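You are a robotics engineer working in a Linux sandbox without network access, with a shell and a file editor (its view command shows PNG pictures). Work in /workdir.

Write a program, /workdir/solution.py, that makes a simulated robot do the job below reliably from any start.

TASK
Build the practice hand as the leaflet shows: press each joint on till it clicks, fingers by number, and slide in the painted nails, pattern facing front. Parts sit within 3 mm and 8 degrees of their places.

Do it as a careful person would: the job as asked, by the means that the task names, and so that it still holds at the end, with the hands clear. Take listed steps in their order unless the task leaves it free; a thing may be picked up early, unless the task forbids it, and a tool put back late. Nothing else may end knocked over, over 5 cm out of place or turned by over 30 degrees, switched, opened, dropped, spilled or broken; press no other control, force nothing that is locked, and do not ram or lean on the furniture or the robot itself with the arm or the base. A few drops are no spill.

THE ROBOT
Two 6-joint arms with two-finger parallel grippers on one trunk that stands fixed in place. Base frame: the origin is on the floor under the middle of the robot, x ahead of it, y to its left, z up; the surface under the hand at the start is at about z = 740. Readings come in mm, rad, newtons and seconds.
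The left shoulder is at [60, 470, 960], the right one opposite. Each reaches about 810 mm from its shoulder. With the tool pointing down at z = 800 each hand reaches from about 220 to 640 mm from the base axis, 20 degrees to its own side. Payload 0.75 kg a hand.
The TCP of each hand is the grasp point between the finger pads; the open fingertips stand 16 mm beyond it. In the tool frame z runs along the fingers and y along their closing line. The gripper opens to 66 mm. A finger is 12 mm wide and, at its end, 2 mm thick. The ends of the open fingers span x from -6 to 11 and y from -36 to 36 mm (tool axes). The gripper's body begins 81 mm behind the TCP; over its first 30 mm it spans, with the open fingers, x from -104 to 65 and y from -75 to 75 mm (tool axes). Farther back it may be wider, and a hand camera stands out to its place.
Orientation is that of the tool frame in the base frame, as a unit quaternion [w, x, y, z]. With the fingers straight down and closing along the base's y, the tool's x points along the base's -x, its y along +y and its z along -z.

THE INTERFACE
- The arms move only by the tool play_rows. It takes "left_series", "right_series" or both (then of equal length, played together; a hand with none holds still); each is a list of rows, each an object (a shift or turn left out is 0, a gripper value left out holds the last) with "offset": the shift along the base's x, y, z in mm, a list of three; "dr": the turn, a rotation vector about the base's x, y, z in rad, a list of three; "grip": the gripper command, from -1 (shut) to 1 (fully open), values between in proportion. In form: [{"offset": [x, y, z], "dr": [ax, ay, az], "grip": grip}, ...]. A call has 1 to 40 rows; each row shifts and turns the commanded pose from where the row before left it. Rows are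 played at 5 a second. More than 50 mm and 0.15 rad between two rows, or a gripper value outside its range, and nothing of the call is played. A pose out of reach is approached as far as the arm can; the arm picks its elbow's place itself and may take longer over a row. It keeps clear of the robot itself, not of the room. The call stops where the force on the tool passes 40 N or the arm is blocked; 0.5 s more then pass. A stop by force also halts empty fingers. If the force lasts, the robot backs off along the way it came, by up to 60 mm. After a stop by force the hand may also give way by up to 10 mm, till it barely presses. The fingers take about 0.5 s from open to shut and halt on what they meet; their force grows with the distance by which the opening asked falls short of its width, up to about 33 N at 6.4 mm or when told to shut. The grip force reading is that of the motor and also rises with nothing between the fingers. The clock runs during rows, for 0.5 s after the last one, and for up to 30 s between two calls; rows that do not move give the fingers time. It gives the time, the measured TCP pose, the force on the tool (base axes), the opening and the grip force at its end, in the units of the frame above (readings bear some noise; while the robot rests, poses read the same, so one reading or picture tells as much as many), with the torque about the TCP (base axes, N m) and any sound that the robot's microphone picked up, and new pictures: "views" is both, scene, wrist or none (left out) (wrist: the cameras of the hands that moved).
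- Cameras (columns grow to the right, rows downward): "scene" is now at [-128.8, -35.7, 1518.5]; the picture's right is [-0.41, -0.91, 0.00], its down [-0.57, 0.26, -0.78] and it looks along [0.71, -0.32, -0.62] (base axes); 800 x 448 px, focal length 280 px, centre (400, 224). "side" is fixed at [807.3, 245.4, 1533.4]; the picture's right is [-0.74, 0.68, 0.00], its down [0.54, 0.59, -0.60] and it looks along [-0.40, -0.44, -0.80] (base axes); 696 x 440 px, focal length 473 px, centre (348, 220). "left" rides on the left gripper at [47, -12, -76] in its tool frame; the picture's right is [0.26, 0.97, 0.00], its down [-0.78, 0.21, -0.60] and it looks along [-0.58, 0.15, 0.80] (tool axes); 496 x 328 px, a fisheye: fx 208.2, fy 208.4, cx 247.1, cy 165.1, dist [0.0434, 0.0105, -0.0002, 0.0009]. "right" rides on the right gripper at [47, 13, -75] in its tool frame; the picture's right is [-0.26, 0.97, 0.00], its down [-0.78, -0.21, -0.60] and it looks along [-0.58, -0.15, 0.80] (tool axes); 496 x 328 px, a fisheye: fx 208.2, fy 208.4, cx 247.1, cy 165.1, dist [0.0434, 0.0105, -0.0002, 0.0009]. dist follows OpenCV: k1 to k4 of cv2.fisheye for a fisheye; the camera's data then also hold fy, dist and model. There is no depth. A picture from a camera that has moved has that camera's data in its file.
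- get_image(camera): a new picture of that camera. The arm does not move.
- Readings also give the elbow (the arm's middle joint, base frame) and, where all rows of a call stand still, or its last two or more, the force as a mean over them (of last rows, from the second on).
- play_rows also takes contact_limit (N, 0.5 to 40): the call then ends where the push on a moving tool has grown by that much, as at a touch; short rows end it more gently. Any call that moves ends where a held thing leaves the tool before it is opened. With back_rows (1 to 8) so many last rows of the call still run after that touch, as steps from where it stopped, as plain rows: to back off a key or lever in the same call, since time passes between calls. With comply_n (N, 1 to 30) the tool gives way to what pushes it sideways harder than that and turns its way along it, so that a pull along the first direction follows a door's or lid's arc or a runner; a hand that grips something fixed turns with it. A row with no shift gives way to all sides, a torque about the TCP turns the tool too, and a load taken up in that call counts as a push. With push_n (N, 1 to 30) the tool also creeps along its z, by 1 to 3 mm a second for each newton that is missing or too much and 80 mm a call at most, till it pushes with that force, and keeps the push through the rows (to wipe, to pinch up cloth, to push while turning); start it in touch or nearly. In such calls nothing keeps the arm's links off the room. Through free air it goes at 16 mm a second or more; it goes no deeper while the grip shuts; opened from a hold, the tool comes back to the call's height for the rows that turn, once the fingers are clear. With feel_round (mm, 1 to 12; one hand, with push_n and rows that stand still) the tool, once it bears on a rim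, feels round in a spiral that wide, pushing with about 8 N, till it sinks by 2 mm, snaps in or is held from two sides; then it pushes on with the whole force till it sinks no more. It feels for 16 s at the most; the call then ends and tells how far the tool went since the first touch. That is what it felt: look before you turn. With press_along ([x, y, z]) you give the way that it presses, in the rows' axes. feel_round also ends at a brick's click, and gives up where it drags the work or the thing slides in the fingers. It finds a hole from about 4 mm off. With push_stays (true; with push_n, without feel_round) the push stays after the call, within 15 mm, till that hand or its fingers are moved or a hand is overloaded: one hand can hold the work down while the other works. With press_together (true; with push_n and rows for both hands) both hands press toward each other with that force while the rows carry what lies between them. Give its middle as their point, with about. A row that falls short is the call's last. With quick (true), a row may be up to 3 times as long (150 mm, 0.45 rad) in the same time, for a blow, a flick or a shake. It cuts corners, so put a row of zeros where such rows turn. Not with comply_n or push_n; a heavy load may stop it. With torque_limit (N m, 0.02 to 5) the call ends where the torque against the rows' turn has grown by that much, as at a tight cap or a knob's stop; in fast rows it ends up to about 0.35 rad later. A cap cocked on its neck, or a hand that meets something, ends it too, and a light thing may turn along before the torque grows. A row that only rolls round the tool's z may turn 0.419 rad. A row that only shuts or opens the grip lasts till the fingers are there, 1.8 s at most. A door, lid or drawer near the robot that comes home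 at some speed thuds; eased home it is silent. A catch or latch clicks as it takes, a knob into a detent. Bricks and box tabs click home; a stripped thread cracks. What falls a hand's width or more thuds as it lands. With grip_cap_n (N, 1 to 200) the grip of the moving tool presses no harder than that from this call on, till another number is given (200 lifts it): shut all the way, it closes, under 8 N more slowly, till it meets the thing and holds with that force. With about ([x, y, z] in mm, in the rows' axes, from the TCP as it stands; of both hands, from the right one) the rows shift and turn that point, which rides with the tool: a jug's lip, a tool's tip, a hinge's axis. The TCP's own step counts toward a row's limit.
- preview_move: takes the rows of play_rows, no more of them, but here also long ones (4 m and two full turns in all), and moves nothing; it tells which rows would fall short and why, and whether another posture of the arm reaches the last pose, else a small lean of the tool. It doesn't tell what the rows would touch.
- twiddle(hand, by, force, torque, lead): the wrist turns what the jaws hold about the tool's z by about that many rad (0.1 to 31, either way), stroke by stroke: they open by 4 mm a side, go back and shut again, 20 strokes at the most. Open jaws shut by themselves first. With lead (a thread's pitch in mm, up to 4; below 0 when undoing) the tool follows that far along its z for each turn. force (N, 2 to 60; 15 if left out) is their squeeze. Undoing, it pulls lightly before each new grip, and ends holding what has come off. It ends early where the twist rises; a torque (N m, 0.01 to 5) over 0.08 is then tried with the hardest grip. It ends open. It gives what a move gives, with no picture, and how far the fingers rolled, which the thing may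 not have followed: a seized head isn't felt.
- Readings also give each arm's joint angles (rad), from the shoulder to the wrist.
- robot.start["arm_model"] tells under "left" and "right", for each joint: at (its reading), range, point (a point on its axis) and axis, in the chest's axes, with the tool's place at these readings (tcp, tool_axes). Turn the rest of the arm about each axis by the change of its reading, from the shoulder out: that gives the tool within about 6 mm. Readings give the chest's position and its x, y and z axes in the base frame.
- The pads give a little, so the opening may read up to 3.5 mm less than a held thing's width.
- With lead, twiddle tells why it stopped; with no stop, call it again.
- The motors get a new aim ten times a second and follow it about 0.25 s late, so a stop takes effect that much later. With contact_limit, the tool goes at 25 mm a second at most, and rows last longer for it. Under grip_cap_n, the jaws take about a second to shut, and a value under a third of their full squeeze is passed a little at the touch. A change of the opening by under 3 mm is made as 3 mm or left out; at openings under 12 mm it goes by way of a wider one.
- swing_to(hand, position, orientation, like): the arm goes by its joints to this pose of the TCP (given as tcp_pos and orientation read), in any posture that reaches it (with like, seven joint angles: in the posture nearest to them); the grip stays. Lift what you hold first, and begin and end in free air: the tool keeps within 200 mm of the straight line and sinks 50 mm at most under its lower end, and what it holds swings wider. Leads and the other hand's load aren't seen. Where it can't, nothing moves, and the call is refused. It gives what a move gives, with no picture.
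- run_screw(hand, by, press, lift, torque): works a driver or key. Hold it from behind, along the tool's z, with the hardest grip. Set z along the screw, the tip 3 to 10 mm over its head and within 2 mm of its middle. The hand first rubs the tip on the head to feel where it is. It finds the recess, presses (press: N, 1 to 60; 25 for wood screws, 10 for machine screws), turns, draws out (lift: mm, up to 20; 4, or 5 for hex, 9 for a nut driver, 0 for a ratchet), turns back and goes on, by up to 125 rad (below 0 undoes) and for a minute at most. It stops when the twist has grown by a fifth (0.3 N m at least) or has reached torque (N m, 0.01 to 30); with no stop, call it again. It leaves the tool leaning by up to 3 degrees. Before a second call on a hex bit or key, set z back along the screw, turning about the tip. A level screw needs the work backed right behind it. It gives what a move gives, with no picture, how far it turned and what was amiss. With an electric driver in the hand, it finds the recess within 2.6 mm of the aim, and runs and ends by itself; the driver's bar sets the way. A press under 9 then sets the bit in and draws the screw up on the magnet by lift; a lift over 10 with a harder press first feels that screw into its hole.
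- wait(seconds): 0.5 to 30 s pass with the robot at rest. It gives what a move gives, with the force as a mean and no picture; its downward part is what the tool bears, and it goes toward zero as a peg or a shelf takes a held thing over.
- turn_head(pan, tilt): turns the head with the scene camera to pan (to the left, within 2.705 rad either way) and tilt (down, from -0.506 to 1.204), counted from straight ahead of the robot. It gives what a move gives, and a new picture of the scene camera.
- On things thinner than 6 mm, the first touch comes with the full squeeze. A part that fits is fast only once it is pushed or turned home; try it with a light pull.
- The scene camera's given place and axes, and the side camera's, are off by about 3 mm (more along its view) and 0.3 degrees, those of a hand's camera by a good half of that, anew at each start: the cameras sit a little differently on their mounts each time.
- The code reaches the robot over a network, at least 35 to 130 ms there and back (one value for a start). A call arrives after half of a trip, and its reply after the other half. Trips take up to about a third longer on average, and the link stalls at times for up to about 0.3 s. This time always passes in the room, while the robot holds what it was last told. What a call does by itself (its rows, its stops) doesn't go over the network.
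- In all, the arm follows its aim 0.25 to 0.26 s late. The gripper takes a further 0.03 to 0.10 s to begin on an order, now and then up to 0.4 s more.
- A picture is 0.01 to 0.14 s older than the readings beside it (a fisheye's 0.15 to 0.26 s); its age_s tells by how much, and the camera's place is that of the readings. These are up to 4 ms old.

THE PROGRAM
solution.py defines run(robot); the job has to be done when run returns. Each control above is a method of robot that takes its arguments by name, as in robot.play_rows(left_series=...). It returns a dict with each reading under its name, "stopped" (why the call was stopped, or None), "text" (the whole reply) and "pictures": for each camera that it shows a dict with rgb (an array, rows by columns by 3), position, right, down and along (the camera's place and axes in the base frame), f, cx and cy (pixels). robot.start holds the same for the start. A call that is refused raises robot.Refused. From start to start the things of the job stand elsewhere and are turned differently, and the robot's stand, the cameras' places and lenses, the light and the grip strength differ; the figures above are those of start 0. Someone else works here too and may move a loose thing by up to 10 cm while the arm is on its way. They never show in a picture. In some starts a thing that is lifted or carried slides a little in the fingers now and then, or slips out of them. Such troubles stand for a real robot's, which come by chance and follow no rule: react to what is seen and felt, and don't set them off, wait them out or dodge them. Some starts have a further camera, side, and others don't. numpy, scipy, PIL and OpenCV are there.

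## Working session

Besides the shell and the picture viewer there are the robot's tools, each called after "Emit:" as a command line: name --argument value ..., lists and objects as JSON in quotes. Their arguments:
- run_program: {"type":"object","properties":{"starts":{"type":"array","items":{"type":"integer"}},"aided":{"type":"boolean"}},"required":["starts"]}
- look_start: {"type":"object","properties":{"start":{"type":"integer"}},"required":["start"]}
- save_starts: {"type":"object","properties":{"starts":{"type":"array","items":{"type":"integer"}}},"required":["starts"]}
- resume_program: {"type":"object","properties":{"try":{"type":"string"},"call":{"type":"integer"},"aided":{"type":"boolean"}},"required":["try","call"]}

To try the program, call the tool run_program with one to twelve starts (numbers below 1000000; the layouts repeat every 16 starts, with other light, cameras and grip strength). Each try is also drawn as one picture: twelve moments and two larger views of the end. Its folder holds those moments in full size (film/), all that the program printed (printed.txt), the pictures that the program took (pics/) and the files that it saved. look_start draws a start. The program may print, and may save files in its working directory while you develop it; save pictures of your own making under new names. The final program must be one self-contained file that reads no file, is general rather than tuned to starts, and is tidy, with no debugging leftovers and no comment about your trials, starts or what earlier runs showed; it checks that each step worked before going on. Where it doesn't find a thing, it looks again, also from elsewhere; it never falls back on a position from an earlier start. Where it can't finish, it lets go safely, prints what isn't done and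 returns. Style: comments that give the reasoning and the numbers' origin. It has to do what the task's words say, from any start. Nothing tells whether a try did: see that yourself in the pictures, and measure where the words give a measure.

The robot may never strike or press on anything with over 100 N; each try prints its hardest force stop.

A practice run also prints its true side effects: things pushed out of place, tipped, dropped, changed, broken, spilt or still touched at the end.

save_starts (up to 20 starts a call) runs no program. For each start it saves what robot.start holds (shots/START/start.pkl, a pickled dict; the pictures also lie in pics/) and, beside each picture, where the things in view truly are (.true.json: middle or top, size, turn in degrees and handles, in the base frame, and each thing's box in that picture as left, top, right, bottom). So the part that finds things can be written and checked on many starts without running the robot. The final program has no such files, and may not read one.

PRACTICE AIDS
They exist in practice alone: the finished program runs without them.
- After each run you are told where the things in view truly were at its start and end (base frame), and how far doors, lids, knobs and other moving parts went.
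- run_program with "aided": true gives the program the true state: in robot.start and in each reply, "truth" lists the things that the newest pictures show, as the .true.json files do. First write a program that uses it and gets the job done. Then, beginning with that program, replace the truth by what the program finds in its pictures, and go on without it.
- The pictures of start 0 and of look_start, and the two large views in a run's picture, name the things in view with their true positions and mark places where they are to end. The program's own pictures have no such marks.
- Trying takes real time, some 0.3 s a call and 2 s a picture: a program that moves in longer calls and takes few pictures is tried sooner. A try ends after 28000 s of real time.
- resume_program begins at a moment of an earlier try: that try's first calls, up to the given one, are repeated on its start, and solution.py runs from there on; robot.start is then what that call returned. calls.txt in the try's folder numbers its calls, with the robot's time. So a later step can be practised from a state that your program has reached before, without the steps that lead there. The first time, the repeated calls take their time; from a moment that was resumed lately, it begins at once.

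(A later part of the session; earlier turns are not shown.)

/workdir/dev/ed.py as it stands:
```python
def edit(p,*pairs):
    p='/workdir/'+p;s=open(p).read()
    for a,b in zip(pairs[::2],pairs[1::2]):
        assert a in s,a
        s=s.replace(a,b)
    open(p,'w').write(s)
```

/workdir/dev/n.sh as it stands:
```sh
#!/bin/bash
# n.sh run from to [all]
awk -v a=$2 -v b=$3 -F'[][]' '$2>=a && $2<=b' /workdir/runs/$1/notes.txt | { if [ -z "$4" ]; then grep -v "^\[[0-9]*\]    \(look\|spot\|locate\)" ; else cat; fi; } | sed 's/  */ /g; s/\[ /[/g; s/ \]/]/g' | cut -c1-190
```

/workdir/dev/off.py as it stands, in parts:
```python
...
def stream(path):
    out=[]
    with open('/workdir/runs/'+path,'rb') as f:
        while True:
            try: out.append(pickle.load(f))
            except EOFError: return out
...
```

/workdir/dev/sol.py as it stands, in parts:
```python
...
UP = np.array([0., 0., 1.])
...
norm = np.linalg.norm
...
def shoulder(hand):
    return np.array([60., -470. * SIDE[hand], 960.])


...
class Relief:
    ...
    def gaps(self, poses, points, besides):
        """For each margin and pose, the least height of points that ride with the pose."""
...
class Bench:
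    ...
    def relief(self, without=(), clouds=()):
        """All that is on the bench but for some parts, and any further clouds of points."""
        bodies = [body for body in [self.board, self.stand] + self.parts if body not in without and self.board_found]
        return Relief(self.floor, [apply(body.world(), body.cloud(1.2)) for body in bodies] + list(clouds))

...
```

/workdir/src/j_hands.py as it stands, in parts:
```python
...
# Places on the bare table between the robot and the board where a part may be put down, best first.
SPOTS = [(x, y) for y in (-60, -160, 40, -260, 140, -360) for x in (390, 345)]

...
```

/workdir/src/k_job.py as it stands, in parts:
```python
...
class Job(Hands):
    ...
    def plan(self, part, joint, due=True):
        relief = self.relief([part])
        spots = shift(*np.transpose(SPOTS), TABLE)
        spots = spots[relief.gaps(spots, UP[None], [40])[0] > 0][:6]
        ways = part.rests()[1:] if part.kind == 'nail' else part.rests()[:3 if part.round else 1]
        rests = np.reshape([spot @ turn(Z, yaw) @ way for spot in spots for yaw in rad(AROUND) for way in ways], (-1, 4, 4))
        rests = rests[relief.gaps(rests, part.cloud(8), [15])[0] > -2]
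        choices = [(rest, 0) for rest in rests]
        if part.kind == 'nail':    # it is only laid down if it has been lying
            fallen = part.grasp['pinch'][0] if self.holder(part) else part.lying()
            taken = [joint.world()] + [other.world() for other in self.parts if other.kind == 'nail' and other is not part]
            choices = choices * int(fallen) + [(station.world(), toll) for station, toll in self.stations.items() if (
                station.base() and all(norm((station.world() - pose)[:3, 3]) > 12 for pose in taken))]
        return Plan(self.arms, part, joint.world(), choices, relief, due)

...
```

```bash
cd /workdir; cp -r src dev/src_v7; python - <<'E'
import sys; sys.path.insert(0,'dev')
from ed import edit
edit('src/j_hands.py',"SPOTS = [(x, y) for y in (-60, -160, 40, -260, 140, -360) for x in (390, 345)]",
"SPOTS = [(x, y) for y in (-60, 25, -145, 110, -230, 195, -315, 280) for x in (390, 335)]")
edit('src/k_job.py',"""        spots = spots[relief.gaps(spots, UP[None], [40])[0] > 0][:6]
""","""        spots = spots[relief.gaps(spots, UP[None], [40])[0] > 0]
        within = [np.nonzero(norm(spots[:, :3, 3] - shoulder(arm.hand), axis=1) < 690)[0] for arm in self.arms]
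        spots = spots[np.union1d(within[0][:4], within[1][:6])]    # a few in reach of each hand are enough
""")
E
python - <<'E'
import numpy as np
for y in (-60, 25, -145, 110, -230, 195, -315, 280):
  for x in (390,335):
    print(x,y,[int(np.linalg.norm([x-60,y-s*470,740-960])) for s in (1,-1)])
E
python dev/build.py; cd dev; (timeout 550 python t30.py 3 > /tmp/d3.txt 2>&1 &) ; timeout 550 python t30.py 1 > /tmp/d1.txt 2>&1; sleep 20; cat /tmp/d3.txt /tmp/d1.txt | cut -c1-330
```

```text
390 -60 [661, 570]
335 -60 [636, 540]
390 25 [596, 634]
335 25 [567, 607]
390 -145 [731, 512]
335 -145 [708, 479]
390 110 [535, 702]
335 110 [503, 678]
390 -230 [804, 463]
335 -230 [783, 426]
390 195 [482, 774]
335 195 [446, 752]
390 -315 [879, 425]
335 -315 [860, 384]
390 280 [439, 848]
335 280 [400, 828]
== start 3 17
   | tip@520,-152 6.7 r az13 t20* | tip@335,-60 3.4 r az120 t53 | tip@335,25 0.8 l az-135 t52 > az-90 t52 6s
   | tip@510,-371 5.3 r az149 t15H | tip@390,-60 2.8 r az90 t45 | tip@390,-60 0.3 r az0 t45 > az89 t45 5s
   | tip@572,-159 7.4 r az59 t16Hs* | tip@335,-60 4.4 l az-105 t53 | tip@335,25 1.9 r az120 t52 > az89 t52 6s
   | tip@681,-308 6.8 r az-15 t30H* | tip@390,-60 3.1 r az90 t45 | tip@390,-60 0.6 r az0 t45 > az90 t45 6s
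   | tip@497,68 6.8 l az16 t30H* | tip@335,110 3.4 l az-105 t53 | tip@335,25 0.8 r az120 t52 > az90 t52 6s
   | nail 1@605,-238 7.3 r az90 t52 > station3 az90 t52 | nail 1@538,-35 1.2 l az-90 t68 > az-90 t68 1s
   | nail 2@605,-318 5.8 r az90 t30 > station0 az89 t30 | nail 2@605,-238 2.4 r az90 t52 > az90 t52 1s
   | nail 4@605,-158 1.4 r az90 t45 > az89 t45 0s
   | nail 3@605,-198 1.4 r az90 t52 > az90 t52 0s
   | nail 5@605,-278 0.8 r az90 t37 > az89 t37 0s
The hand is built.
   calls 637 rows 4684 spare 0.01 45s
== start 1 17
   | finger 1@397,-273 5.2 r az135 t16H | finger 1@390,-60 2.8 r az-14 t38H | finger 1@335,25 0.2 l az-135 t45 > az-75 t45 6s
   | tip@518,-160 6.6 r az129 t20* | tip@335,-60 3.3 r az105 t53 | tip@335,25 0.8 l az-135 t52 > az-90 t52 6s
   | tip@510,-371 5.3 r az149 t15H | tip@390,-60 2.8 r az90 t45 | tip@390,-60 0.3 r az0 t45 > az90 t45 5s
   | tip@565,-203 6.2 r az73 t10H* | tip@335,25 4.4 l az-90 t53 | tip@335,25 1.9 r az120 t52 > az89 t52 6s
   | tip@487,-407 5.9 r az143 t1 | tip@335,-60 3.4 l az-105 t53 | tip@335,25 0.8 r az120 t52 > az89 t52 5s
   | nail 1@605,-238 7.3 r az90 t52 > station3 az90 t52 | nail 1@538,-35 1.2 l az-90 t68 > az-90 t68 1s
   | nail 2@605,-318 5.8 r az90 t30 > station0 az89 t30 | nail 2@605,-238 2.4 r az90 t52 > az90 t52 1s
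   | nail 4@605,-158 1.4 r az90 t45 > az90 t45 0s
   | nail 3@605,-198 1.4 r az90 t52 > az90 t52 0s
   | nail 5@605,-278 0.8 r az90 t37 > az90 t37 0s
The hand is built.
   calls 641 rows 4747 spare 0.01 42s
```

Emit:
run_program --starts '[67,49]' --aided true

```text
start 67: the program ran to its end; ended at 2511 s after 1302 calls; force stops 0; side effects: none; picture: runs/056_start67/film.png
truly, at the start (base frame, mm): wrist cuff middle [488.0, 122.0, 759.0], turned -90.0 degrees; painted nail middle [605.0, -238.0, 769.0], turned -90.0 degrees; painted nail middle [605.0, -318.0, 769.0], turned -90.0 degrees; painted nail middle [605.0, -198.0, 769.0], turned -90.0 degrees; painted nail middle [605.0, -158.0, 769.0], turned -90.0 degrees; painted nail middle [605.0, -278.0, 769.0], turned -90.0 degrees; practice palm middle [588.0, 138.0, 795.0], turned -90.0 degrees; practice thumb middle [470.0, -382.0, 748.0], turned -41.0 degrees; practice fingertip middle [498.0, 69.0, 757.0], turned 136.0 degrees; practice finger middle [475.0, -158.0, 774.0], turned -90.0 degrees; practice fingertip middle [521.0, -152.0, 757.0], turned 119.0 degrees; practice finger middle [475.0, -318.0, 779.0], turned -90.0 degrees; practice fingertip middle [573.0, -160.0, 757.0], turned 34.0 degrees; practice finger middle [475.0, -198.0, 776.0], turned -90.0 degrees; practice fingertip middle [681.0, -308.0, 749.0], turned -135.0 degrees; practice finger middle [475.0, -238.0, 770.0], turned -90.0 degrees
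truly, at the end (base frame, mm): wrist cuff middle [543.0, -46.0, 777.0], turned -88.0 degrees; painted nail middle [537.0, 27.0, 902.0], turned -88.0 degrees; painted nail middle [538.0, -9.0, 951.0], turned -87.0 degrees; painted nail middle [539.0, -34.0, 960.0], turned -91.0 degrees; painted nail middle [541.0, -59.0, 955.0], turned -87.0 degrees; painted nail middle [541.0, -85.0, 942.0], turned -92.0 degrees; practice palm middle [543.0, -31.0, 835.0], turned -88.0 degrees; practice thumb middle [540.0, 26.0, 859.0], turned -85.0 degrees; practice fingertip middle [540.0, 26.0, 887.0], turned -88.0 degrees; practice finger middle [542.0, -9.0, 900.0], turned -85.0 degrees; practice fingertip middle [542.0, -9.0, 936.0], turned -88.0 degrees; practice finger middle [543.0, -34.0, 904.0], turned -91.0 degrees; practice fingertip middle [543.0, -34.0, 945.0], turned -90.0 degrees; practice finger middle [544.0, -59.0, 902.0], turned -88.0 degrees; practice fingertip middle [544.0, -59.0, 940.0], turned -87.0 degrees; practice finger middle [545.0, -85.0, 895.0], turned -88.0 degrees
Trouble: there is no clear way for the right hand
Trouble: the tip is not where it was
The hand is built.
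calls 1302 real 3279 s cpu 174

start 49: the program ran to its end; ended at 2352 s after 1188 calls; force stops 0; side effects: none; picture: runs/056_start49/film.png
truly, at the start (base frame, mm): wrist cuff middle [487.0, 82.0, 759.0], turned 69.0 degrees; painted nail middle [605.0, -238.0, 769.0], turned -90.0 degrees; painted nail middle [605.0, -318.0, 769.0], turned -90.0 degrees; painted nail middle [605.0, -198.0, 769.0], turned -90.0 degrees; painted nail middle [605.0, -158.0, 769.0], turned -90.0 degrees; painted nail middle [605.0, -278.0, 769.0], turned -90.0 degrees; practice palm middle [588.0, 138.0, 795.0], turned -90.0 degrees; practice thumb middle [401.0, -277.0, 748.0], turned 45.0 degrees; practice fingertip middle [563.0, -163.0, 757.0], turned -52.0 degrees; practice finger middle [475.0, -158.0, 774.0], turned -90.0 degrees; practice fingertip middle [566.0, -203.0, 757.0], turned 164.0 degrees; practice finger middle [475.0, -318.0, 779.0], turned -90.0 degrees; practice fingertip middle [518.0, -160.0, 757.0], turned -141.0 degrees; practice finger middle [475.0, -198.0, 776.0], turned -90.0 degrees; practice fingertip middle [488.0, -408.0, 749.0], turned 53.0 degrees; practice finger middle [475.0, -238.0, 770.0], turned -90.0 degrees
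truly, at the end (base frame, mm): wrist cuff middle [542.0, -49.0, 777.0], turned -89.0 degrees; painted nail middle [536.0, 24.0, 902.0], turned -87.0 degrees; painted nail middle [537.0, -11.0, 951.0], turned -87.0 degrees; painted nail middle [538.0, -36.0, 960.0], turned -88.0 degrees; painted nail middle [538.0, -62.0, 955.0], turned -88.0 degrees; painted nail middle [539.0, -87.0, 942.0], turned -89.0 degrees; practice palm middle [542.0, -33.0, 835.0], turned -88.0 degrees; practice thumb middle [540.0, 24.0, 859.0], turned -84.0 degrees; practice fingertip middle [540.0, 24.0, 887.0], turned -86.0 degrees; practice finger middle [541.0, -11.0, 900.0], turned -87.0 degrees; practice fingertip middle [541.0, -11.0, 936.0], turned -88.0 degrees; practice finger middle [542.0, -36.0, 904.0], turned -88.0 degrees; practice fingertip middle [542.0, -36.0, 945.0], turned -88.0 degrees; practice finger middle [543.0, -61.0, 902.0], turned -87.0 degrees; practice fingertip middle [543.0, -61.0, 940.0], turned -87.0 degrees; practice finger middle [544.0, -87.0, 895.0], turned -88.0 degrees
The hand is built.
calls 1188 real 3018 s cpu 148
```

```bash
cd /workdir; ls runs | tail -3; grep -n 'TROUBLE\|REFUSED\|again\|held up\|gone\|=====' runs/056_start67/notes.txt | cut -c1-160 | head -80; echo; grep -n 'TROUBLE\|REFUSED\|again\|held up\|gone' runs/056_start49/notes.txt | cut -c1-160
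```

```text
055_start51
056_start49
056_start67
43:[42] ===== cuff t=130
88:[100] ===== palm t=236
133:[158] ===== finger 1 t=340
139:[161] TROUBLE there is no clear way for the right hand
140:[163] ===== finger 1 t=359
190:[228] ===== finger 2 t=481
222:[266] ===== finger 3 t=552
257:[312] ===== finger 4 t=635
289:[350] ===== finger 5 t=703
322:[389] ===== tip 1 t=771
387:[474] held up [-0.   0.1 22. ] [-0.1 -0.  -0.   2.6  2.2  0.5]
388:[476] REFUSED 2.0
392:[484] ===== tip 1 t=964
464:[573] held up [-0.1 -0.2 32.4] [ 0.2 -0.1 -0.   2.   2.2  0.4]
465:[575] REFUSED 3.0
469:[583] ===== tip 1 t=1177
482:[603] gone tip [335.  110.  748.8]
483:[603] TROUBLE the tip is not where it was
484:[605] ===== tip 1 t=1245
538:[677] held up [-0.3  0.1 25.7] [-0.1 -0.4 -0.   1.7  0.4  0.2]
539:[679] REFUSED 4.0
543:[687] ===== tip 1 t=1411
616:[771] held up [0.  0.  7.1] [-0.   0.  -0.   0.9 -0.1 -0.1]
626:[781] ===== tip 5 t=1593
695:[869] ===== tip 2 t=1760
727:[904] held up [0.2 0.4 7.3] [-0.4  0.2 -0.  -1.5  0.4 -0.2]
735:[912] ===== tip 4 t=1833
768:[950] ===== tip 3 t=1901
800:[988] ===== nail 1 t=1969
873:[1070] ===== nail 2 t=2103
902:[1103] again [-0.1  1.2 -2.4  0.4  1.1 -0.2]
937:[1147] ===== nail 4 t=2236
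972:[1186] ===== nail 3 t=2300
1006:[1224] ===== nail 5 t=2364

447:[531] held up [-0.3 -0.  31.8] [ 0.1 -0.3 -0.  -0.3 -0.2  0.6]
448:[533] REFUSED 3.0
508:[613] held up [-0.2  0.   7.6] [-0.  -0.2 -0.   1.8  1.3  0. ]
```

View /workdir/runs/056_start67/film.png

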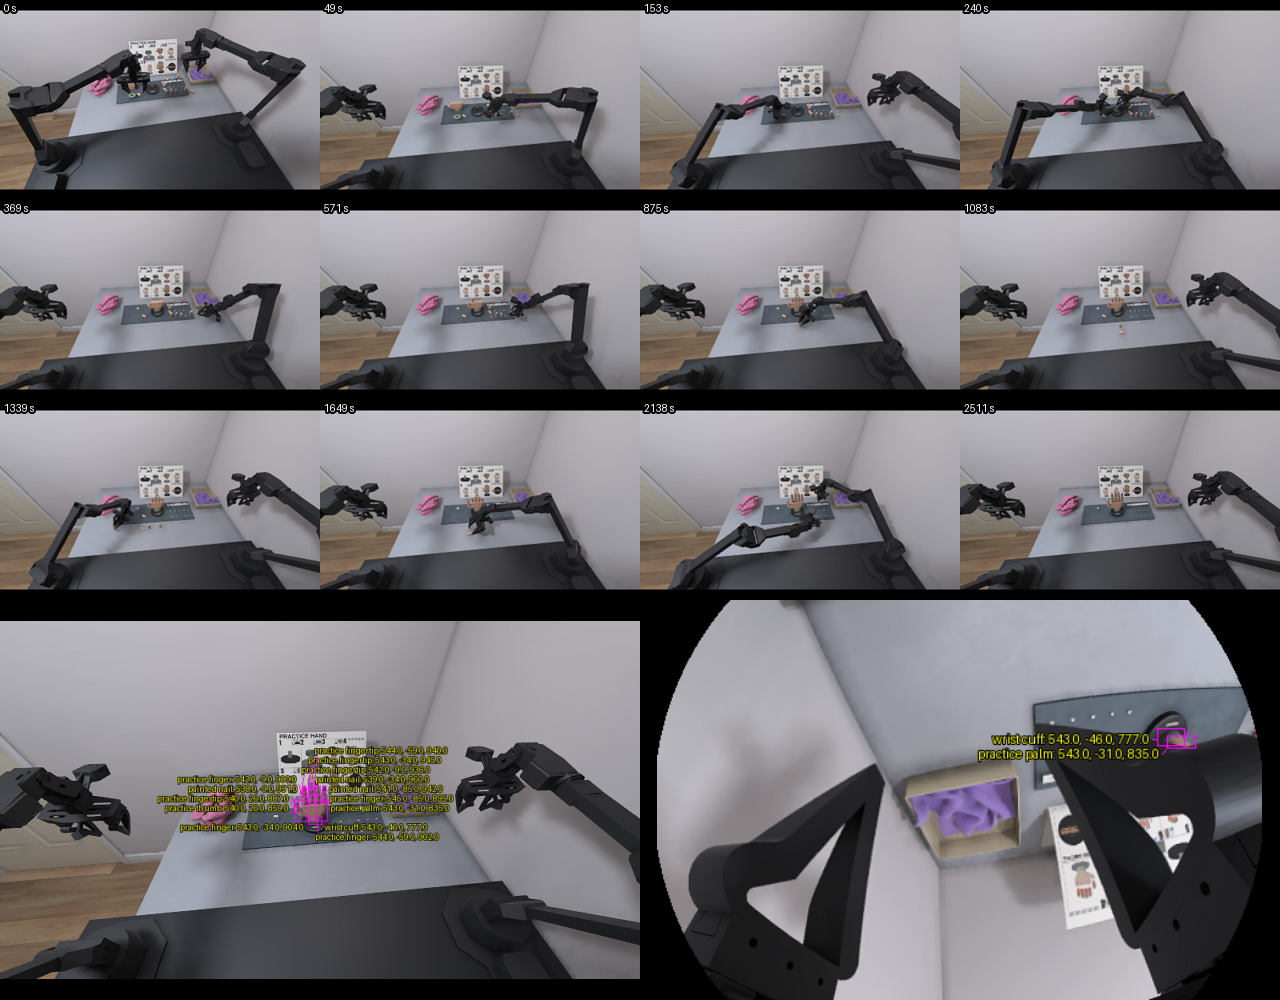

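```bash
cd /workdir; sed -n 133,160p runs/056_start67/notes.txt | cut -c1-220; echo ...; sed -n 469,500p runs/056_start67/notes.txt | cut -c1-220; cat dev/tr.py | head -30
```

```text
[158] ===== finger 1 t=340
[158] finger 1 [ 471.2 -384.   748.8] right 3.1 az48 t44H [ 0.   6.5 23.5]
[161]    look r board 79/83 [ 1.  -0.9  0.8 -0.1 -0.1 -0.3] stand [-1.1 -0.5  0.5]
[161]    locate finger 1 51/59 [ 0.5 -0.2 -0.9 -0.5 -2.7  5. ] [41, -54, -54, 14, -40, 41, 20, 34, 32, 20, -14, -33]
[161] replan 0.3 3.1 [-0.3  1.5 -0.  -3.2 -3.5 -3.2]
[161] finger 1 [ 471.6 -383.2  748.8] right 5.9 az55 t51s [ 2.7  9.9 19.3]
[161] TROUBLE there is no clear way for the right hand
[163] ===== finger 1 t=359
[163] finger 1 [ 471.6 -383.2  748.8] right 5.9 az57 t44Hs [ 1.7  6.3 23.5]
[165]    look r board 88/91 stand 9/9 [ 0.2 -0.3  0.5  0.   0.  -0.1] stand [-1.1 -0.5  0.5]
[165]    locate finger 1 59/63 [ 0.4 -0.1  0.4 -1.5 -0.7 -0.6] [54, -49, -55, 14, -37, 16, 22, 33, 34, 31, -9, -32]
[167]    look r board 68/72 stand 6/7 [-0.1  0.1  0.   0.   0.   0. ] stand [-1.  -0.6  0.5]
[167]    locate finger 1 120/128 [-0.1 -0.1  0.1 -1.1  0.5 -2.2] [111, -70, -83, 36, -65, 37, 48, 70, 82, 58, 30, -63]
[167]    locate finger 1 61/65 [-0.  -0.1 -0.1  0.5 -0.1  0.4]
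[173] gripped 17.6 [ 0.5 -0.7  1.1 -0.9 -1.6  0.2] [-4.5  0.1  2.4]
[175]    look r board 54/57 [-0.1 -0.1  0.1  0.   0.1  0. ] stand [-1.  -0.5  0.5]
[175]    locate finger 1 50/77 [-0.3 -1.4 -1.1  1.6 -2.2 -0.8] [20, -87, -100, -8, -25, -10, 3, 12, 3, 0, 13, -80]
[175] in hand [-1.5 -0.6  3.4 -0.4  1.7  1.9]
[178]    look r board 43/43 [ 0.3 -0.  -0.1 -0.2  0.  -0. ] stand [-1.  -0.5  0.5]
[178]    locate finger 1 49/56 [ 0.4  1.1  1.  -2.8  2.4  1.5]
[181] put [ 0.2  0.2  0.6 -0.  -0.2 -0.5] [-4.2 -4.1  4.5] at [335.  -60.  753.9] az134 t50
[183] finger 1 [335.  -60.  753.9] left 0.2 az-90 t37 [-0.2 -0.1 20.1]
[186]    look l board 42/47 stand 25/35 palm 9/10 [-0.4 -0.6 -0.3 -0.1  0.1 -0.1] stand [-1.1 -0.6  0.5]
[186]    locate finger 1 61/70 [-2.5 -1.5 -0.4  0.4 -0.3 -7.9] [77, -2, -7, -19, -22, -58, -13, 75, 75, 9, 1, 3]
[195] gripped 17.0 [-1.8  0.1 -0.3 -0.6  0.2  0.5] [0.2 0.4 3. ]
[197]    look l board 14/20 stand 18/29 [ 0.   0.   0.3  0.1 -0.   0. ] stand [-1.1 -0.7  0.5]
[197]    locate finger 1 76/98 [ 0.9  0.5 -0.4  0.7 -0.4  2.4] [79, -8, -16, -4, 1, -70, -93, -22, 14, -10, 0, 0]
[197] in hand [-0.5 -0.2  0.4 -1.8 -0.1 -1.6]
...
[583] ===== tip 1 t=1177
[583] tip [ 644.3 -200.   757.4] right 6.7 az20 t20 [-1.1 13.3 23.1] makeshift
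[586]    look r board 99/101 stand 30/30 [-0.2 -1.2  0.1  0.1  0.2  0.1] stand [-1.4 -0.7  1.3]
[586]    locate tip 46/46 [-0.3 -0.1  1.3  2.1  1.3  0.2] [45, -28, -5, -12, -34, -34, 15, 38, 31, 26, 12, -47]
[591] gripped 18.3 [-2.1 -0.7 -3.8 -0.2  0.3  0. ] [2.8 0.5 1.3]
[593]    look r board 111/118 stand 20/25 [-1.  -1.8  1.8 -0.2  0.6 -0.2] stand [-1.3 -0.8  1.2]
[593]    locate tip 36/47 [ 0.3  1.3 -0.3  1.1 -2.2  3.7] [22, -5, -61, -50, -42, -57, -80, -17, 0, -18, -33, -34]
[593] in hand [-3.6  1.4 -3.5  3.9 -2.3  0.8]
[595]    look r board 30/31 stand 17/17 [-0.5 -0.  -0.1  0.  -0.   0.1] stand [-1.3 -0.9  1.2]
[595]    locate tip 28/41 [ 0.2  0.2 -0.1 -0.6 -1.4  1.7]
[598] put [-1.2  0.3  1.5  0.5 -0.3 -0.2] [ -4.8 -10.6   6.6] at [335.  110.  748.8] az54 t22 lying
[600] tip [335.  110.  748.8] left 3.4 az59 t45 [ 0.  10.3 25.3]
[603]    look l board 28/28 [-0.1  0.3  0.5  0.1 -0.   0.2] stand [-1.3 -0.9  1.2]
[603] gone tip [335.  110.  748.8]
[603] TROUBLE the tip is not where it was
[605] ===== tip 1 t=1245
[607]    look l board 54/54 stand 20/21 palm 21/47 finger1 30/45 finger2 18/36 [-0.   0.4 -0.6  0.2 -0.   0. ] stand [-0.9 -0.4  1.3]
[609]    look l board 97/118 stand 31/36 palm 85/113 finger1 20/31 finger2 14/36 finger3 25/33 finger4 18/30 finger5 21/26 [ 0.   0.1 -0.6 -0.1 -0.1  0.1] stand [ 0.2 -0.1  1.4]
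[611]    look l board 29/29 stand 21/21 [-0.2 -0.1  0.1 -0.3 -0.1  0.1] stand [0.2 0.8 1.4]
[614]    look r board 41/42 stand 32/33 palm 22/37 finger1 31/34 [-0.5 -0.1  0.   0.  -0.  -0. ] stand [-0.5  0.2  1.3]
[614]    spot [384.  78.] tip 206 0.88
[614] found tip [384.4  76.5 748.6] lying
[614] tip [ 679.9 -313.7  749.9] right 7.0 az-30 t30 [ 1.  13.  24.6] makeshift
[616]    look r board 38/43 [-0.1 -0.7 -0.4 -0.1  0.1  0. ] stand [-0.5  0.2  1.3]
[616]    locate tip 44/44 [ 0.2 -0.1  0.6 -0.8 -0.1 -0.4] [43, -30, 0, -36, -51, -40, 15, 32, 32, 6, -41, -48]
[621] gripped 17.6 [ 1.2  1.3  1.6  0.2  0.3 -0.4] [0.4 1.1 2.1]
[623]    look r board 36/48 [ 0.  -0.  -0.3 -0.1 -0.   0.1] stand [-0.5  0.2  1.3]
[623]    locate tip 22/41 FAILED [-0.2 -0.3 -0.1 -1.2 -0.1 -2.2] [1, -48, -105, -70, -31, -66, -24, -19, -29, -38, -70, -65]
[623]    locate tip 37/43 [-3.9 -0.1 -0.  -0.5  9.3  2.6] [3, -47, -42, -28, -7, -58, -36, -29, -17, 22, -6, -30, -28, 1]
[623] in hand [ 0.3  0.4  1.4 -2.6  0.9 -9.2]
[625]    look r board 16/16 [-0.3  0.  -0.2  0.1 -0.1 -0.1] stand [-0.5  0.2  1.3]
[625]    locate tip 40/45 [ 0.2 -0.2 -0.1  0.2 -0.9 -3.7]
"""true state per call: tr.py run a b name[,name] [hand]"""
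from off import *
run,a,b,names=sys.argv[1],int(sys.argv[2]),int(sys.argv[3]),sys.argv[4].split(',');last=None
for n,k,kw,r in stream(run+'/calls.pkl'):
    h=next((h for h in SIDE if h+'_series' in kw),None)
    if a<=n<=b and h and r.get('truth') and h==(sys.argv[5:] or [h])[0]:
        p=np.array(r[h+'_tcp_pos']);out=[]
        for name in names:
            T=[t for t in r['truth'] if t['name'].endswith(name)]
            if T: t=min(T,key=lambda t:norm(t['centre']-p));out.append('%s %d,%d,%d y%d t%d'%(name,*t['centre'],t['yaw'],t['tilt']))
        if out!=last: print(n,h[0],'%.1f,%.1f,%.1f'%tuple(p),'w%.1f'%r[h+'_gripper_width'],' | '.join(out))
        last=out
```

```bash
cd /workdir/dev; python tr.py ../runs/056_start67 593 615 fingertip right | cut -c1-150; python tr.py ../runs/056_start67 593 615 fingertip left | cut -c1-150
```

```text
593 r 638.3,-194.5,791.9 w18.3 fingertip 681,-308,749 y-135 t91
594 r 330.0,107.2,777.2 w17.9 fingertip 389,27,758 y-76 t0
601 r 292.0,-462.7,1059.6 w65.9 fingertip 391,-57,758 y-89 t0
613 r 309.3,72.2,892.3 w65.9 fingertip 389,27,758 y-76 t0
615 r 671.6,-303.1,809.0 w65.9 fingertip 681,-308,749 y-135 t91
602 l 329.2,116.5,796.6 w65.7 fingertip 389,27,758 y-76 t0
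612 l 292.7,466.8,1057.1 w65.7 fingertip 498,69,757 y136 t91
```

Emit:
run_program --starts '[41,42]' --aided true

```text
start 41: the program ran to its end; ended at 2217 s after 1180 calls; force stops 0; side effects: none; picture: runs/057_start41/film.png
truly, at the start (base frame, mm): wrist cuff middle [488.0, 122.0, 759.0], turned -90.0 degrees; painted nail middle [605.0, -238.0, 769.0], turned -90.0 degrees; painted nail middle [605.0, -318.0, 769.0], turned -90.0 degrees; painted nail middle [605.0, -198.0, 769.0], turned -90.0 degrees; painted nail middle [605.0, -158.0, 769.0], turned -90.0 degrees; painted nail middle [605.0, -278.0, 769.0], turned -90.0 degrees; practice palm middle [588.0, 138.0, 795.0], turned -90.0 degrees; practice thumb middle [407.0, -312.0, 748.0], turned 5.0 degrees; practice fingertip middle [583.0, 41.0, 757.0], turned 43.0 degrees; practice finger middle [475.0, -158.0, 774.0], turned -90.0 degrees; practice fingertip middle [559.0, -176.0, 757.0], turned -170.0 degrees; practice finger middle [475.0, -318.0, 779.0], turned -90.0 degrees; practice fingertip middle [538.0, -238.0, 766.0], turned -90.0 degrees; practice finger middle [475.0, -198.0, 776.0], turned -90.0 degrees; practice fingertip middle [504.0, -388.0, 749.0], turned 74.0 degrees; practice finger middle [475.0, -238.0, 770.0], turned -90.0 degrees
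truly, at the end (base frame, mm): wrist cuff middle [544.0, -49.0, 777.0], turned -91.0 degrees; painted nail middle [541.0, 25.0, 902.0], turned -91.0 degrees; painted nail middle [541.0, -11.0, 951.0], turned -91.0 degrees; painted nail middle [541.0, -36.0, 960.0], turned -93.0 degrees; painted nail middle [540.0, -61.0, 955.0], turned -91.0 degrees; painted nail middle [540.0, -87.0, 942.0], turned -93.0 degrees; practice palm middle [545.0, -33.0, 835.0], turned -90.0 degrees; practice thumb middle [545.0, 24.0, 859.0], turned -90.0 degrees; practice fingertip middle [545.0, 24.0, 887.0], turned -91.0 degrees; practice finger middle [545.0, -11.0, 900.0], turned -91.0 degrees; practice fingertip middle [545.0, -11.0, 936.0], turned -90.0 degrees; practice finger middle [545.0, -36.0, 904.0], turned -92.0 degrees; practice fingertip middle [545.0, -36.0, 945.0], turned -93.0 degrees; practice finger middle [545.0, -61.0, 902.0], turned -92.0 degrees; practice fingertip middle [545.0, -61.0, 940.0], turned -90.0 degrees; practice finger middle [545.0, -87.0, 895.0], turned -92.0 degrees
The hand is built.
calls 1180 real 3129 s cpu 135

start 42: the program ran to its end; ended at 1488 s after 708 calls; force stops 1, the hardest at 44 N; side effects: none; picture: runs/057_start42/film.png
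truly, at the start (base frame, mm): wrist cuff middle [482.0, 153.0, 759.0], turned -77.0 degrees; painted nail middle [605.0, -238.0, 769.0], turned -90.0 degrees; painted nail middle [605.0, -318.0, 769.0], turned -90.0 degrees; painted nail middle [605.0, -198.0, 769.0], turned -90.0 degrees; painted nail middle [605.0, -158.0, 769.0], turned -90.0 degrees; painted nail middle [605.0, -278.0, 769.0], turned -90.0 degrees; practice palm middle [588.0, 138.0, 795.0], turned -90.0 degrees; practice thumb middle [447.0, -274.0, 756.0], turned -79.0 degrees; practice fingertip middle [524.0, 87.0, 757.0], turned 36.0 degrees; practice finger middle [490.0, -144.0, 756.0], turned -10.0 degrees; practice fingertip middle [574.0, -212.0, 757.0], turned -170.0 degrees; practice finger middle [475.0, -318.0, 779.0], turned -90.0 degrees; practice fingertip middle [521.0, -239.0, 757.0], turned -179.0 degrees; practice finger middle [475.0, -198.0, 776.0], turned -90.0 degrees; practice fingertip middle [704.0, -342.0, 749.0], turned 162.0 degrees; practice finger middle [475.0, -238.0, 770.0], turned -90.0 degrees
truly, at the end (base frame, mm): wrist cuff middle [543.0, -46.0, 777.0], turned -88.0 degrees; painted nail middle [604.0, -198.0, 769.0], turned -90.0 degrees; painted nail middle [605.0, -158.0, 769.0], turned -90.0 degrees; practice palm middle [543.0, -31.0, 835.0], turned -89.0 degrees; practice thumb middle [543.0, 26.0, 859.0], turned -88.0 degrees; practice fingertip middle [524.0, 87.0, 757.0], turned 36.0 degrees; practice finger middle [543.0, -9.0, 900.0], turned -89.0 degrees; practice fingertip middle [332.0, 15.0, 758.0], turned -119.0 degrees; practice finger middle [543.0, -34.0, 904.0], turned -90.0 degrees; practice fingertip middle [390.0, 12.0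, 758.0], turned 1.0 degrees; practice finger middle [544.0, -59.0, 902.0], turned -89.0 degrees; practice fingertip middle [704.0, -342.0, 749.0], turned 162.0 degrees; practice finger middle [544.0, -85.0, 895.0], turned -90.0 degrees; practice fingertip middle [388.0, 99.0, 758.0], turned -91.0 degrees; practice stand middle [544.0, -47.0, 778.0], turned -89.0 degrees; practice work board middle [543.0, -48.0, 753.0], turned -90.0 degrees
Trouble: the finger 1 looks different from every side
Trouble: the right hand was stopped: stopped in row 3 (right hand): the force on the tool passed its limit at 44 N (the readings are from after the stop); the commanded pose is now the measured one
Trouble: the tip is not where it was
stopped early
calls 708 real 1826 s cpu 138
```

```bash
cd /workdir; grep -v '^\[[0-9]*\]    \|^\[[0-9]*\] \(to\|bear\|seat\|miss\|watch\|in hand\|gripped\|found\|check\|confirm\) ' runs/057_start42/notes.txt | cut -c1-170
```

```text
[42] ===== cuff t=132
[42] cuff [485.3 163.2 758.6] left 3.8 az24 t0 [ 3.5  0.  21. ]
[56] put [-0.2  1.3  0.   0.5  0.   0.2] [-2.7  6.4  3.2] at [335.   25.  750.8] az56 t0
[58] cuff [335.   25.  750.8] right 1.2 az104 t45 [ 3.2 -0.  21.1]
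[93] on cuff [-0.1  0.5  0.4  2.1  0.6  1.6]
[96] ===== palm t=233
[96] palm [591.7 132.1 790.2] left 3.4 az-90 t45 [-0.4  0.  73.3]
[112] put [ 1.1 -1.6  1.1 -0.7 -0.7 -0.4] [-4.7  6.1  0.3] at [390.  -60.  782.6] az-106 t44
[114] palm [390.  -60.  782.6] right 0.8 az75 t52 [ 1.  -0.  73.2]
[148] TEXT ['heard: snap'] None
[149] on palm [-0.4 -1.  -0.1  0.2  0.6 -1. ] click
[152] ===== finger 1 t=339
[152] finger 1 [ 453.6 -263.9  757. ] right 6.2 az10 t10 [13.3  1.  14.2] makeshift
[169] put [-0.2 -0.5  0.1  0.7 -0.9 -0. ] [ 1.4 -0.4  5.8] at [390.  -60.  748.9] az83 t7 lying
[171] finger 1 [390.  -60.  748.9] right 2.8 az90 t38H [ 0.   6.5 23.5]
[173] replan 0.0 3.0 [ 0.5 -0.8 -2.7  6.5 -0.9 -0.2]
[173] finger 1 [390.6 -60.1 747.3] right 5.8 az88 t45H [ 0.   6.5 29.5]
[175] replan 3.0 inf [ -5.6  -0.3  -3.   -1.7 -68.5  -5.2]
[175] finger 1 [390.7 -60.8 747.8] right 5.9 az97 t42H [ 6.3  1.7 23.5]
[177] replan 3.1 inf [ 0.8  0.3 -0.7  1.   7.6 -0.7]
[177] finger 1 [390.9 -60.4 747.5] right 5.8 az87 t50 [ 8.9  5.1 19.3]
[179] replan 3.0 6.2 [-2.2  0.1  1.9 -6.2 -6.8 -0.6]
[179] TROUBLE the finger 1 looks different from every side
[181] ===== finger 1 t=410
[181] finger 1 [389.9 -61.4 748.9] right 3.9 az97 t37Hs [ 6.3  1.7 29.5]
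[183] replan 1.1 6.3 [ 2.4  0.3  0.3 -0.8  5.7  2.1]
[183] finger 1 [391.1 -61.2 749. ] right 2.8 az87 t36H [ 5.6  3.3 23.5]
[185] replan 0.0 3.4 [-1.1 -0.   0.1 -0.5 -5.9 -0.7]
[185] finger 1 [390.9 -61.3 749.1] right 3.0 az101 t28Hs [ 7.5  2.  28.5]
[187] replan 0.1 inf [ 0.5  0.1 -3.5  6.8  5.4 -0.3]
[187] finger 1 [390.8 -60.3 747.5] right 5.8 az85 t43H [ 5.6  3.3 23.5]
[204] put [ 1.5 -0.7  0.9  0.2  0.1 -0.8] [ 1.5 -0.5  4.6] at [390.   25.  753.9] az90 t52
[206] finger 1 [390.   25.  753.9] left 0.3 az-105 t45 [-1.  -0.3 20. ]
[209] replan 0.0 inf [  3.7   1.7  -0.5  -0.2  -0.3 -63.9]
[209] finger 1 [393.   27.4 753.4] left 1.4 az-138 t30 [-1.7 -1.7 25.3]
[246] TEXT ['heard: snap'] None
[247] on finger 1 [-0.  -0.3  0.2  0.6 -0.6  0.9] click
[250] ===== finger 2 t=544
[250] finger 2 [ 493.4 -130.9  756.2] right 3.7 az79 t30H [ 0.   7.8 22.5]
[266] put [-1.   0.7  0.4 -1.   0.4  0.9] [-3.5 -4.1  3.7] at [335.  110.  761.8] az89 t60
[268] finger 2 [335.  110.  761.8] left 0.6 az-165 t45 [-1.  -0.3 20. ]
[304] TEXT ['heard: snap'] None
[305] on finger 2 [-1.7 -1.1  0.7 -0.2  0.5  0.4] click
[308] ===== finger 3 t=668
[308] finger 3 [ 476.8 -308.8  774.4] right 1.6 az59 t45 [ 4.6 -2.7 24.3]
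[344] TEXT ['heard: snap'] None
[346] on finger 3 [ 0.1  0.1  0.6 -0.6 -1.4 -0.4] click
[349] ===== finger 4 t=739
[349] finger 4 [ 477.3 -188.8  771.8] right 0.7 az89 t52 [ 1.8 -0.  19.8]
[387] TEXT ['heard: snap'] None
[389] on finger 4 [-0.7 -0.   0.4  0.5 -0.1 -0.6] click
[392] ===== finger 5 t=814
[392] finger 5 [ 477.1 -228.9  765.4] right 0.1 az74 t37 [ 0.2 -0.1 20.1]
[426] TEXT ['heard: snap'] None
[427] on finger 5 [ 0.2 -0.6  0.7  0.7  0.7  0.3] click
[430] ===== tip 1 t=880
[430] tip [ 576.4 -203.3  756.9] right 7.0 az95 t14 [ 0.  11.5 20.5]
[433] replan 1.3 6.6 [ 0.6  1.3 -0.9 -2.9  1.7 -0. ]
[433] tip [ 576.7 -202.6  756.2] right 7.1 az-10 t10H [ 5.6 12.2 18.8] makeshift
[447] put [-0.2 -0.2  0.8 -0.4  0.  -0.7] [-3.4 -7.5  3.9] at [335.   25.  748.8] az-9 t3 lying
[449] tip [335.   25.  748.8] left 3.2 az-90 t53 [ 0.   9.4 20.7]
[465] put [-0.  -0.1  1.  -0.1  0.2  0.3] [-3.8  4.2  4.2] at [390.   25.  757.6] az-105 t38H
[467] tip [390.   25.  757.6] left 0.7 az-14 t45 [-1.1  0.  20. ]
[500] held up [-0.2 -0.  23.3] [ 0.  -0.2 -0.   1.2  1.7 -0.5]
[502] REFUSED 2.0
[508] put [-0.  -0.3  0.1 -0.1  0.2  0.1] [-3.5  4.4  3.9] at [335.   25.  757.6] az-119 t44
[510] ===== tip 1 t=1037
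[510] tip [ 523.1 -230.5  756.8] right 6.6 az75 t0 [-0.9 13.  10.2] makeshift
[525] put [-0.1  0.5  1.9  0.9 -0.7 -0.5] [0.8 2.5 8.6] at [390.  -60.  748.8] az-157 t1 lying
[527] tip [390.  -60.  748.8] right 3.2 az90 t45 [ 0.  10.3 25.3]
[541] put [ 0.5  1.3  2.7 -0.2  0.4  0.2] [-3.4 -5.2  4.3] at [335.  110.  757.6] az101 t46H
[543] tip [335.  110.  757.6] left 0.6 az-165 t45 [-1.1  0.  20. ]
[573] held up [-0.5 -0.1 31.6] [ 0.1 -0.5 -0.   1.6  1.5  0.8]
[575] REFUSED 3.0
[581] put [ 1.  -2.8  1.1 -0.4 -0.3  0.4] [-1.  -0.8  5.5] at [390.   25.  757.6] az0 t43
[583] ===== tip 1 t=1196
[583] tip [ 552.6 -370.6  751.2] right 7.1 az-22 t40H [-0.1  9.6 -2.4] makeshift
[600] TEXT ['stopped in row 3 (right hand): the force on the tool passed its limit at 44 N (the readings are from after the stop); the commanded pose is now the measured 
[600] TROUBLE the right hand was stopped: stopped in row 3 (right hand): the force on the tool passed its limit at 44 N (the readings are from after the stop); the comman
[602] ===== tip 1 t=1255
[602] tip [ 551.8 -371.8  754.1] right 5.5 az-25 t47s [ -0.  -10.3  25.3]
[607] TROUBLE the tip is not where it was
[609] ===== tip 1 t=1275
[618] tip [ 554.  -369.6  749. ] right 7.1 az-66 t30H [12.4  3.8 21.1] makeshift
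[634] put [ 0.1  1.1  1.4 -0.3  0.2  0.4] [-4.5 -5.1  5.7] at [ 335.  -145.   748.8] az91 t31H lying
[636] tip [ 335.  -145.   748.8] right 3.9 az165 t45 [ 8.9 -5.1 25.3]
[638] replan 0.3 3.4 [ 0.5  1.9 -0.1 -4.3  1.4 -0.1]
[638] tip [ 335.3 -143.8  748.7] right 5.5 az170 t38H [ 5.6 -3.3 23.5]
[655] put [ 0.8  1.5  1.4  1.1 -1.8 -1.1] [-4.2 -4.9  8. ] at [390.  -60.  757.6] az120 t52
[657] tip [390.  -60.  757.6] left 1.1 az-30 t45 [-1.1  0.  20. ]
[698] held up [-0.  -0.  13.5] [ 0.  -0.  -0.  -0.1  0.7 -0.5]
[700] REFUSED 5.0
[706] put [ 0.9  0.3 -0.8  0.  -0.2 -0.6] [-4.3  1.9  3.2] at [390.  110.  757.6] az-91 t46
[708] ===== tip 1 t=1475
```

```bash
cd /workdir; grep -n 'TROUBLE\|REFUSED\|again\|held up\|gone\|TEXT' runs/057_start41/notes.txt | grep -v 'heard' | cut -c1-160
```

```text
94:[103] again [  0.    0.1 -18.8  -0.    0.2   1.5]
375:[461] held up [-0.   0.1 23.1] [-0.1 -0.  -0.   1.6  2.1  1.6]
376:[463] REFUSED 2.0
439:[545] held up [-0.  -0.1 13.7] [ 0.1 -0.  -0.   2.4  2.3 -0.9]
440:[547] REFUSED 5.0
702:[850] held up [-0.7  0.1  7.2] [-0.1 -0.7 -0.  -3.   0.5 -0.6]
936:[1122] again [-0.9  0.7 -3.3  0.6  1.8  1.5]
```

```bash
cd /workdir; dev/n.sh runs/057_start42 583 636 all | cut -c1-220; echo; dev/n.sh runs/057_start42 169 204 all | cut -c1-200
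```

```text
awk: fatal: cannot open file `/workdir/runs/runs/057_start42/notes.txt' for reading: No such file or directory
awk: fatal: cannot open file `/workdir/runs/runs/057_start42/notes.txt' for reading: No such file or directory
```

```bash
cd /workdir/dev; python - <<'E'
from off import *
for n,k,kw,r in stream('../runs/057_start42/calls.pkl'):
    if 583<=n<=612:
        h=next((h for h in SIDE if h+'_series' in kw),'right')
        rows=kw.get(h+'_series',[])
        T=[t for t in r.get('truth') or [] if 'fingertip' in t['name'] and t['centre'][1]<-350]
        print(n,h[0],len(rows),np.round(r[h+'_tcp_pos'],1),np.round(r[h+'_wrist_force'],1),r[h+'_gripper_width'],np.round(np.sum([x.get('offset',[0,0,0]) for x in rows],0),1),[(t['centre'],t['yaw'],t['tilt']) for t in T])
E
```

```text
583 l 7 [378.1  -2.3 784.2] [ 0.2 -5.8 -3.7] 28.6 [ 2.2 -3.5 38.6] []
584 l 21 [ 293.3  462.2 1057.8] [ 2.2 -1.6  1. ] 65.5 [-90.9 470.9 254.5] []
585 r 27 [ 539.2 -376.7  877.7] [-4.3 -1.7  1.7] 65.7 [ 252.4   99.8 -173.6] []
586 r 1 [ 539.3 -376.5  877.7] [-3.6 -1.7  0.9] 65.7 [0. 0. 0.] []
587 r 14 [ 541.6 -376.   808. ] [0.5 0.5 1.5] 29.6 [ -1.6  -1.5 -73.7] []
588 r 1 [ 541.4 -376.   807.9] [ 1.4 -0.2  2.2] 29.6 [0. 0. 0.] []
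589 r 12 [ 541.3 -378.7  796.5] [-4.6 -1.8  1.9] 29.6 [ 5.4 -5.8 -9.1] []
590 r 1 [ 541.5 -378.7  796.6] [-2.9 -0.7  1.7] 29.6 [0. 0. 0.] []
591 r 11 [ 578.3 -391.1  780.5] [-6.4 -1.9  1.7] 29.6 [ 37.6 -12.2 -14.7] []
592 r 6 [ 578.6 -389.9  769.7] [-3.9 -1.   1.6] 29.6 [ -1.    6.7 -11.6] []
593 r 5 [ 578.9 -389.2  760.1] [-3.1 -0.8  2.3] 29.6 [ -0.2  -0.3 -10.2] []
594 r 6 [ 582.3 -389.   759.3] [1.5 0.9 8.5] 29.6 [ -4.3  -8.2 -10.9] []
595 r 5 [ 586.4 -388.5  759.8] [-0.4  0.3 17. ] 29.4 [ -2.6  -1.  -11.6] []
596 r 6 [ 581.2 -390.   759.5] [9.1 0.6 2.9] 29.2 [-2.4  1.  12.8] []
597 r 7 [ 582.  -389.9  760.2] [ 0.8  0.1 19.7] 29.4 [ -6.6   3.2 -17.2] []
598 r 4 [ 582.3 -389.7  760.4] [-3.1 -0.8 24.4] 29.6 [-1.1  0.  -4.1] []
599 r 5 [ 582.7 -389.4  760.6] [-9.  -1.6 33.2] 29.8 [-1.9  0.3 -7.2] []
600 r 5 [ 582.7 -388.8  760.5] [-1.9 -0.3  1.8] 29.6 [-1.7 -0.7 -8.1] []
601 r 3 [ 582.6 -388.8  760.6] [-0.1 -0.2  1. ] 29.6 [0. 0. 0.] []
602 l 3 [ 292.   462.9 1056.9] [0.2 0.1 0. ] 65.5 [0. 0. 0.] []
603 r 8 [ 581.  -389.2  874.9] [ 0.5 -0.7 -3. ] 29.6 [ -2.    0.9 126.4] []
604 r 30 [ 553.2 -379.3  873.9] [-1.2 -0.9  1.3] 65.7 [-32.2   9.8 -18.5] []
605 r 1 [ 553.1 -379.3  873.8] [-1.7 -0.9  1.6] 65.7 [0. 0. 0.] []
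606 r 12 [ 557.7 -377.9  818.5] [0.7 1.1 1.9] 27.7 [  5.3  -3.7 -55.6] []
607 r 1 [ 557.6 -378.   818.3] [-0.1  0.2  1.8] 27.7 [0. 0. 0.] []
608 r 3 [ 557.5 -378.2  818.1] [-0.5  0.4  1.7] 27.7 [0. 0. 0.] []
609 l 3 [ 292.1  462.9 1056.8] [-0.2 -0.3 -0.5] 65.5 [0. 0. 0.] []
610 r 7 [ 558.1 -378.9  880. ] [-0.4 -0.1 -2.4] 27.7 [ 4.6  1.4 76.2] []
611 r 15 [ 533.3 -348.3  892.4] [-5.8 -1.  -1. ] 65.7 [-26.   29.7   1.1] []
612 r 1 [ 533.4 -348.3  892.4] [-5.2 -1.7 -0.1] 65.7 [0. 0. 0.] []
```

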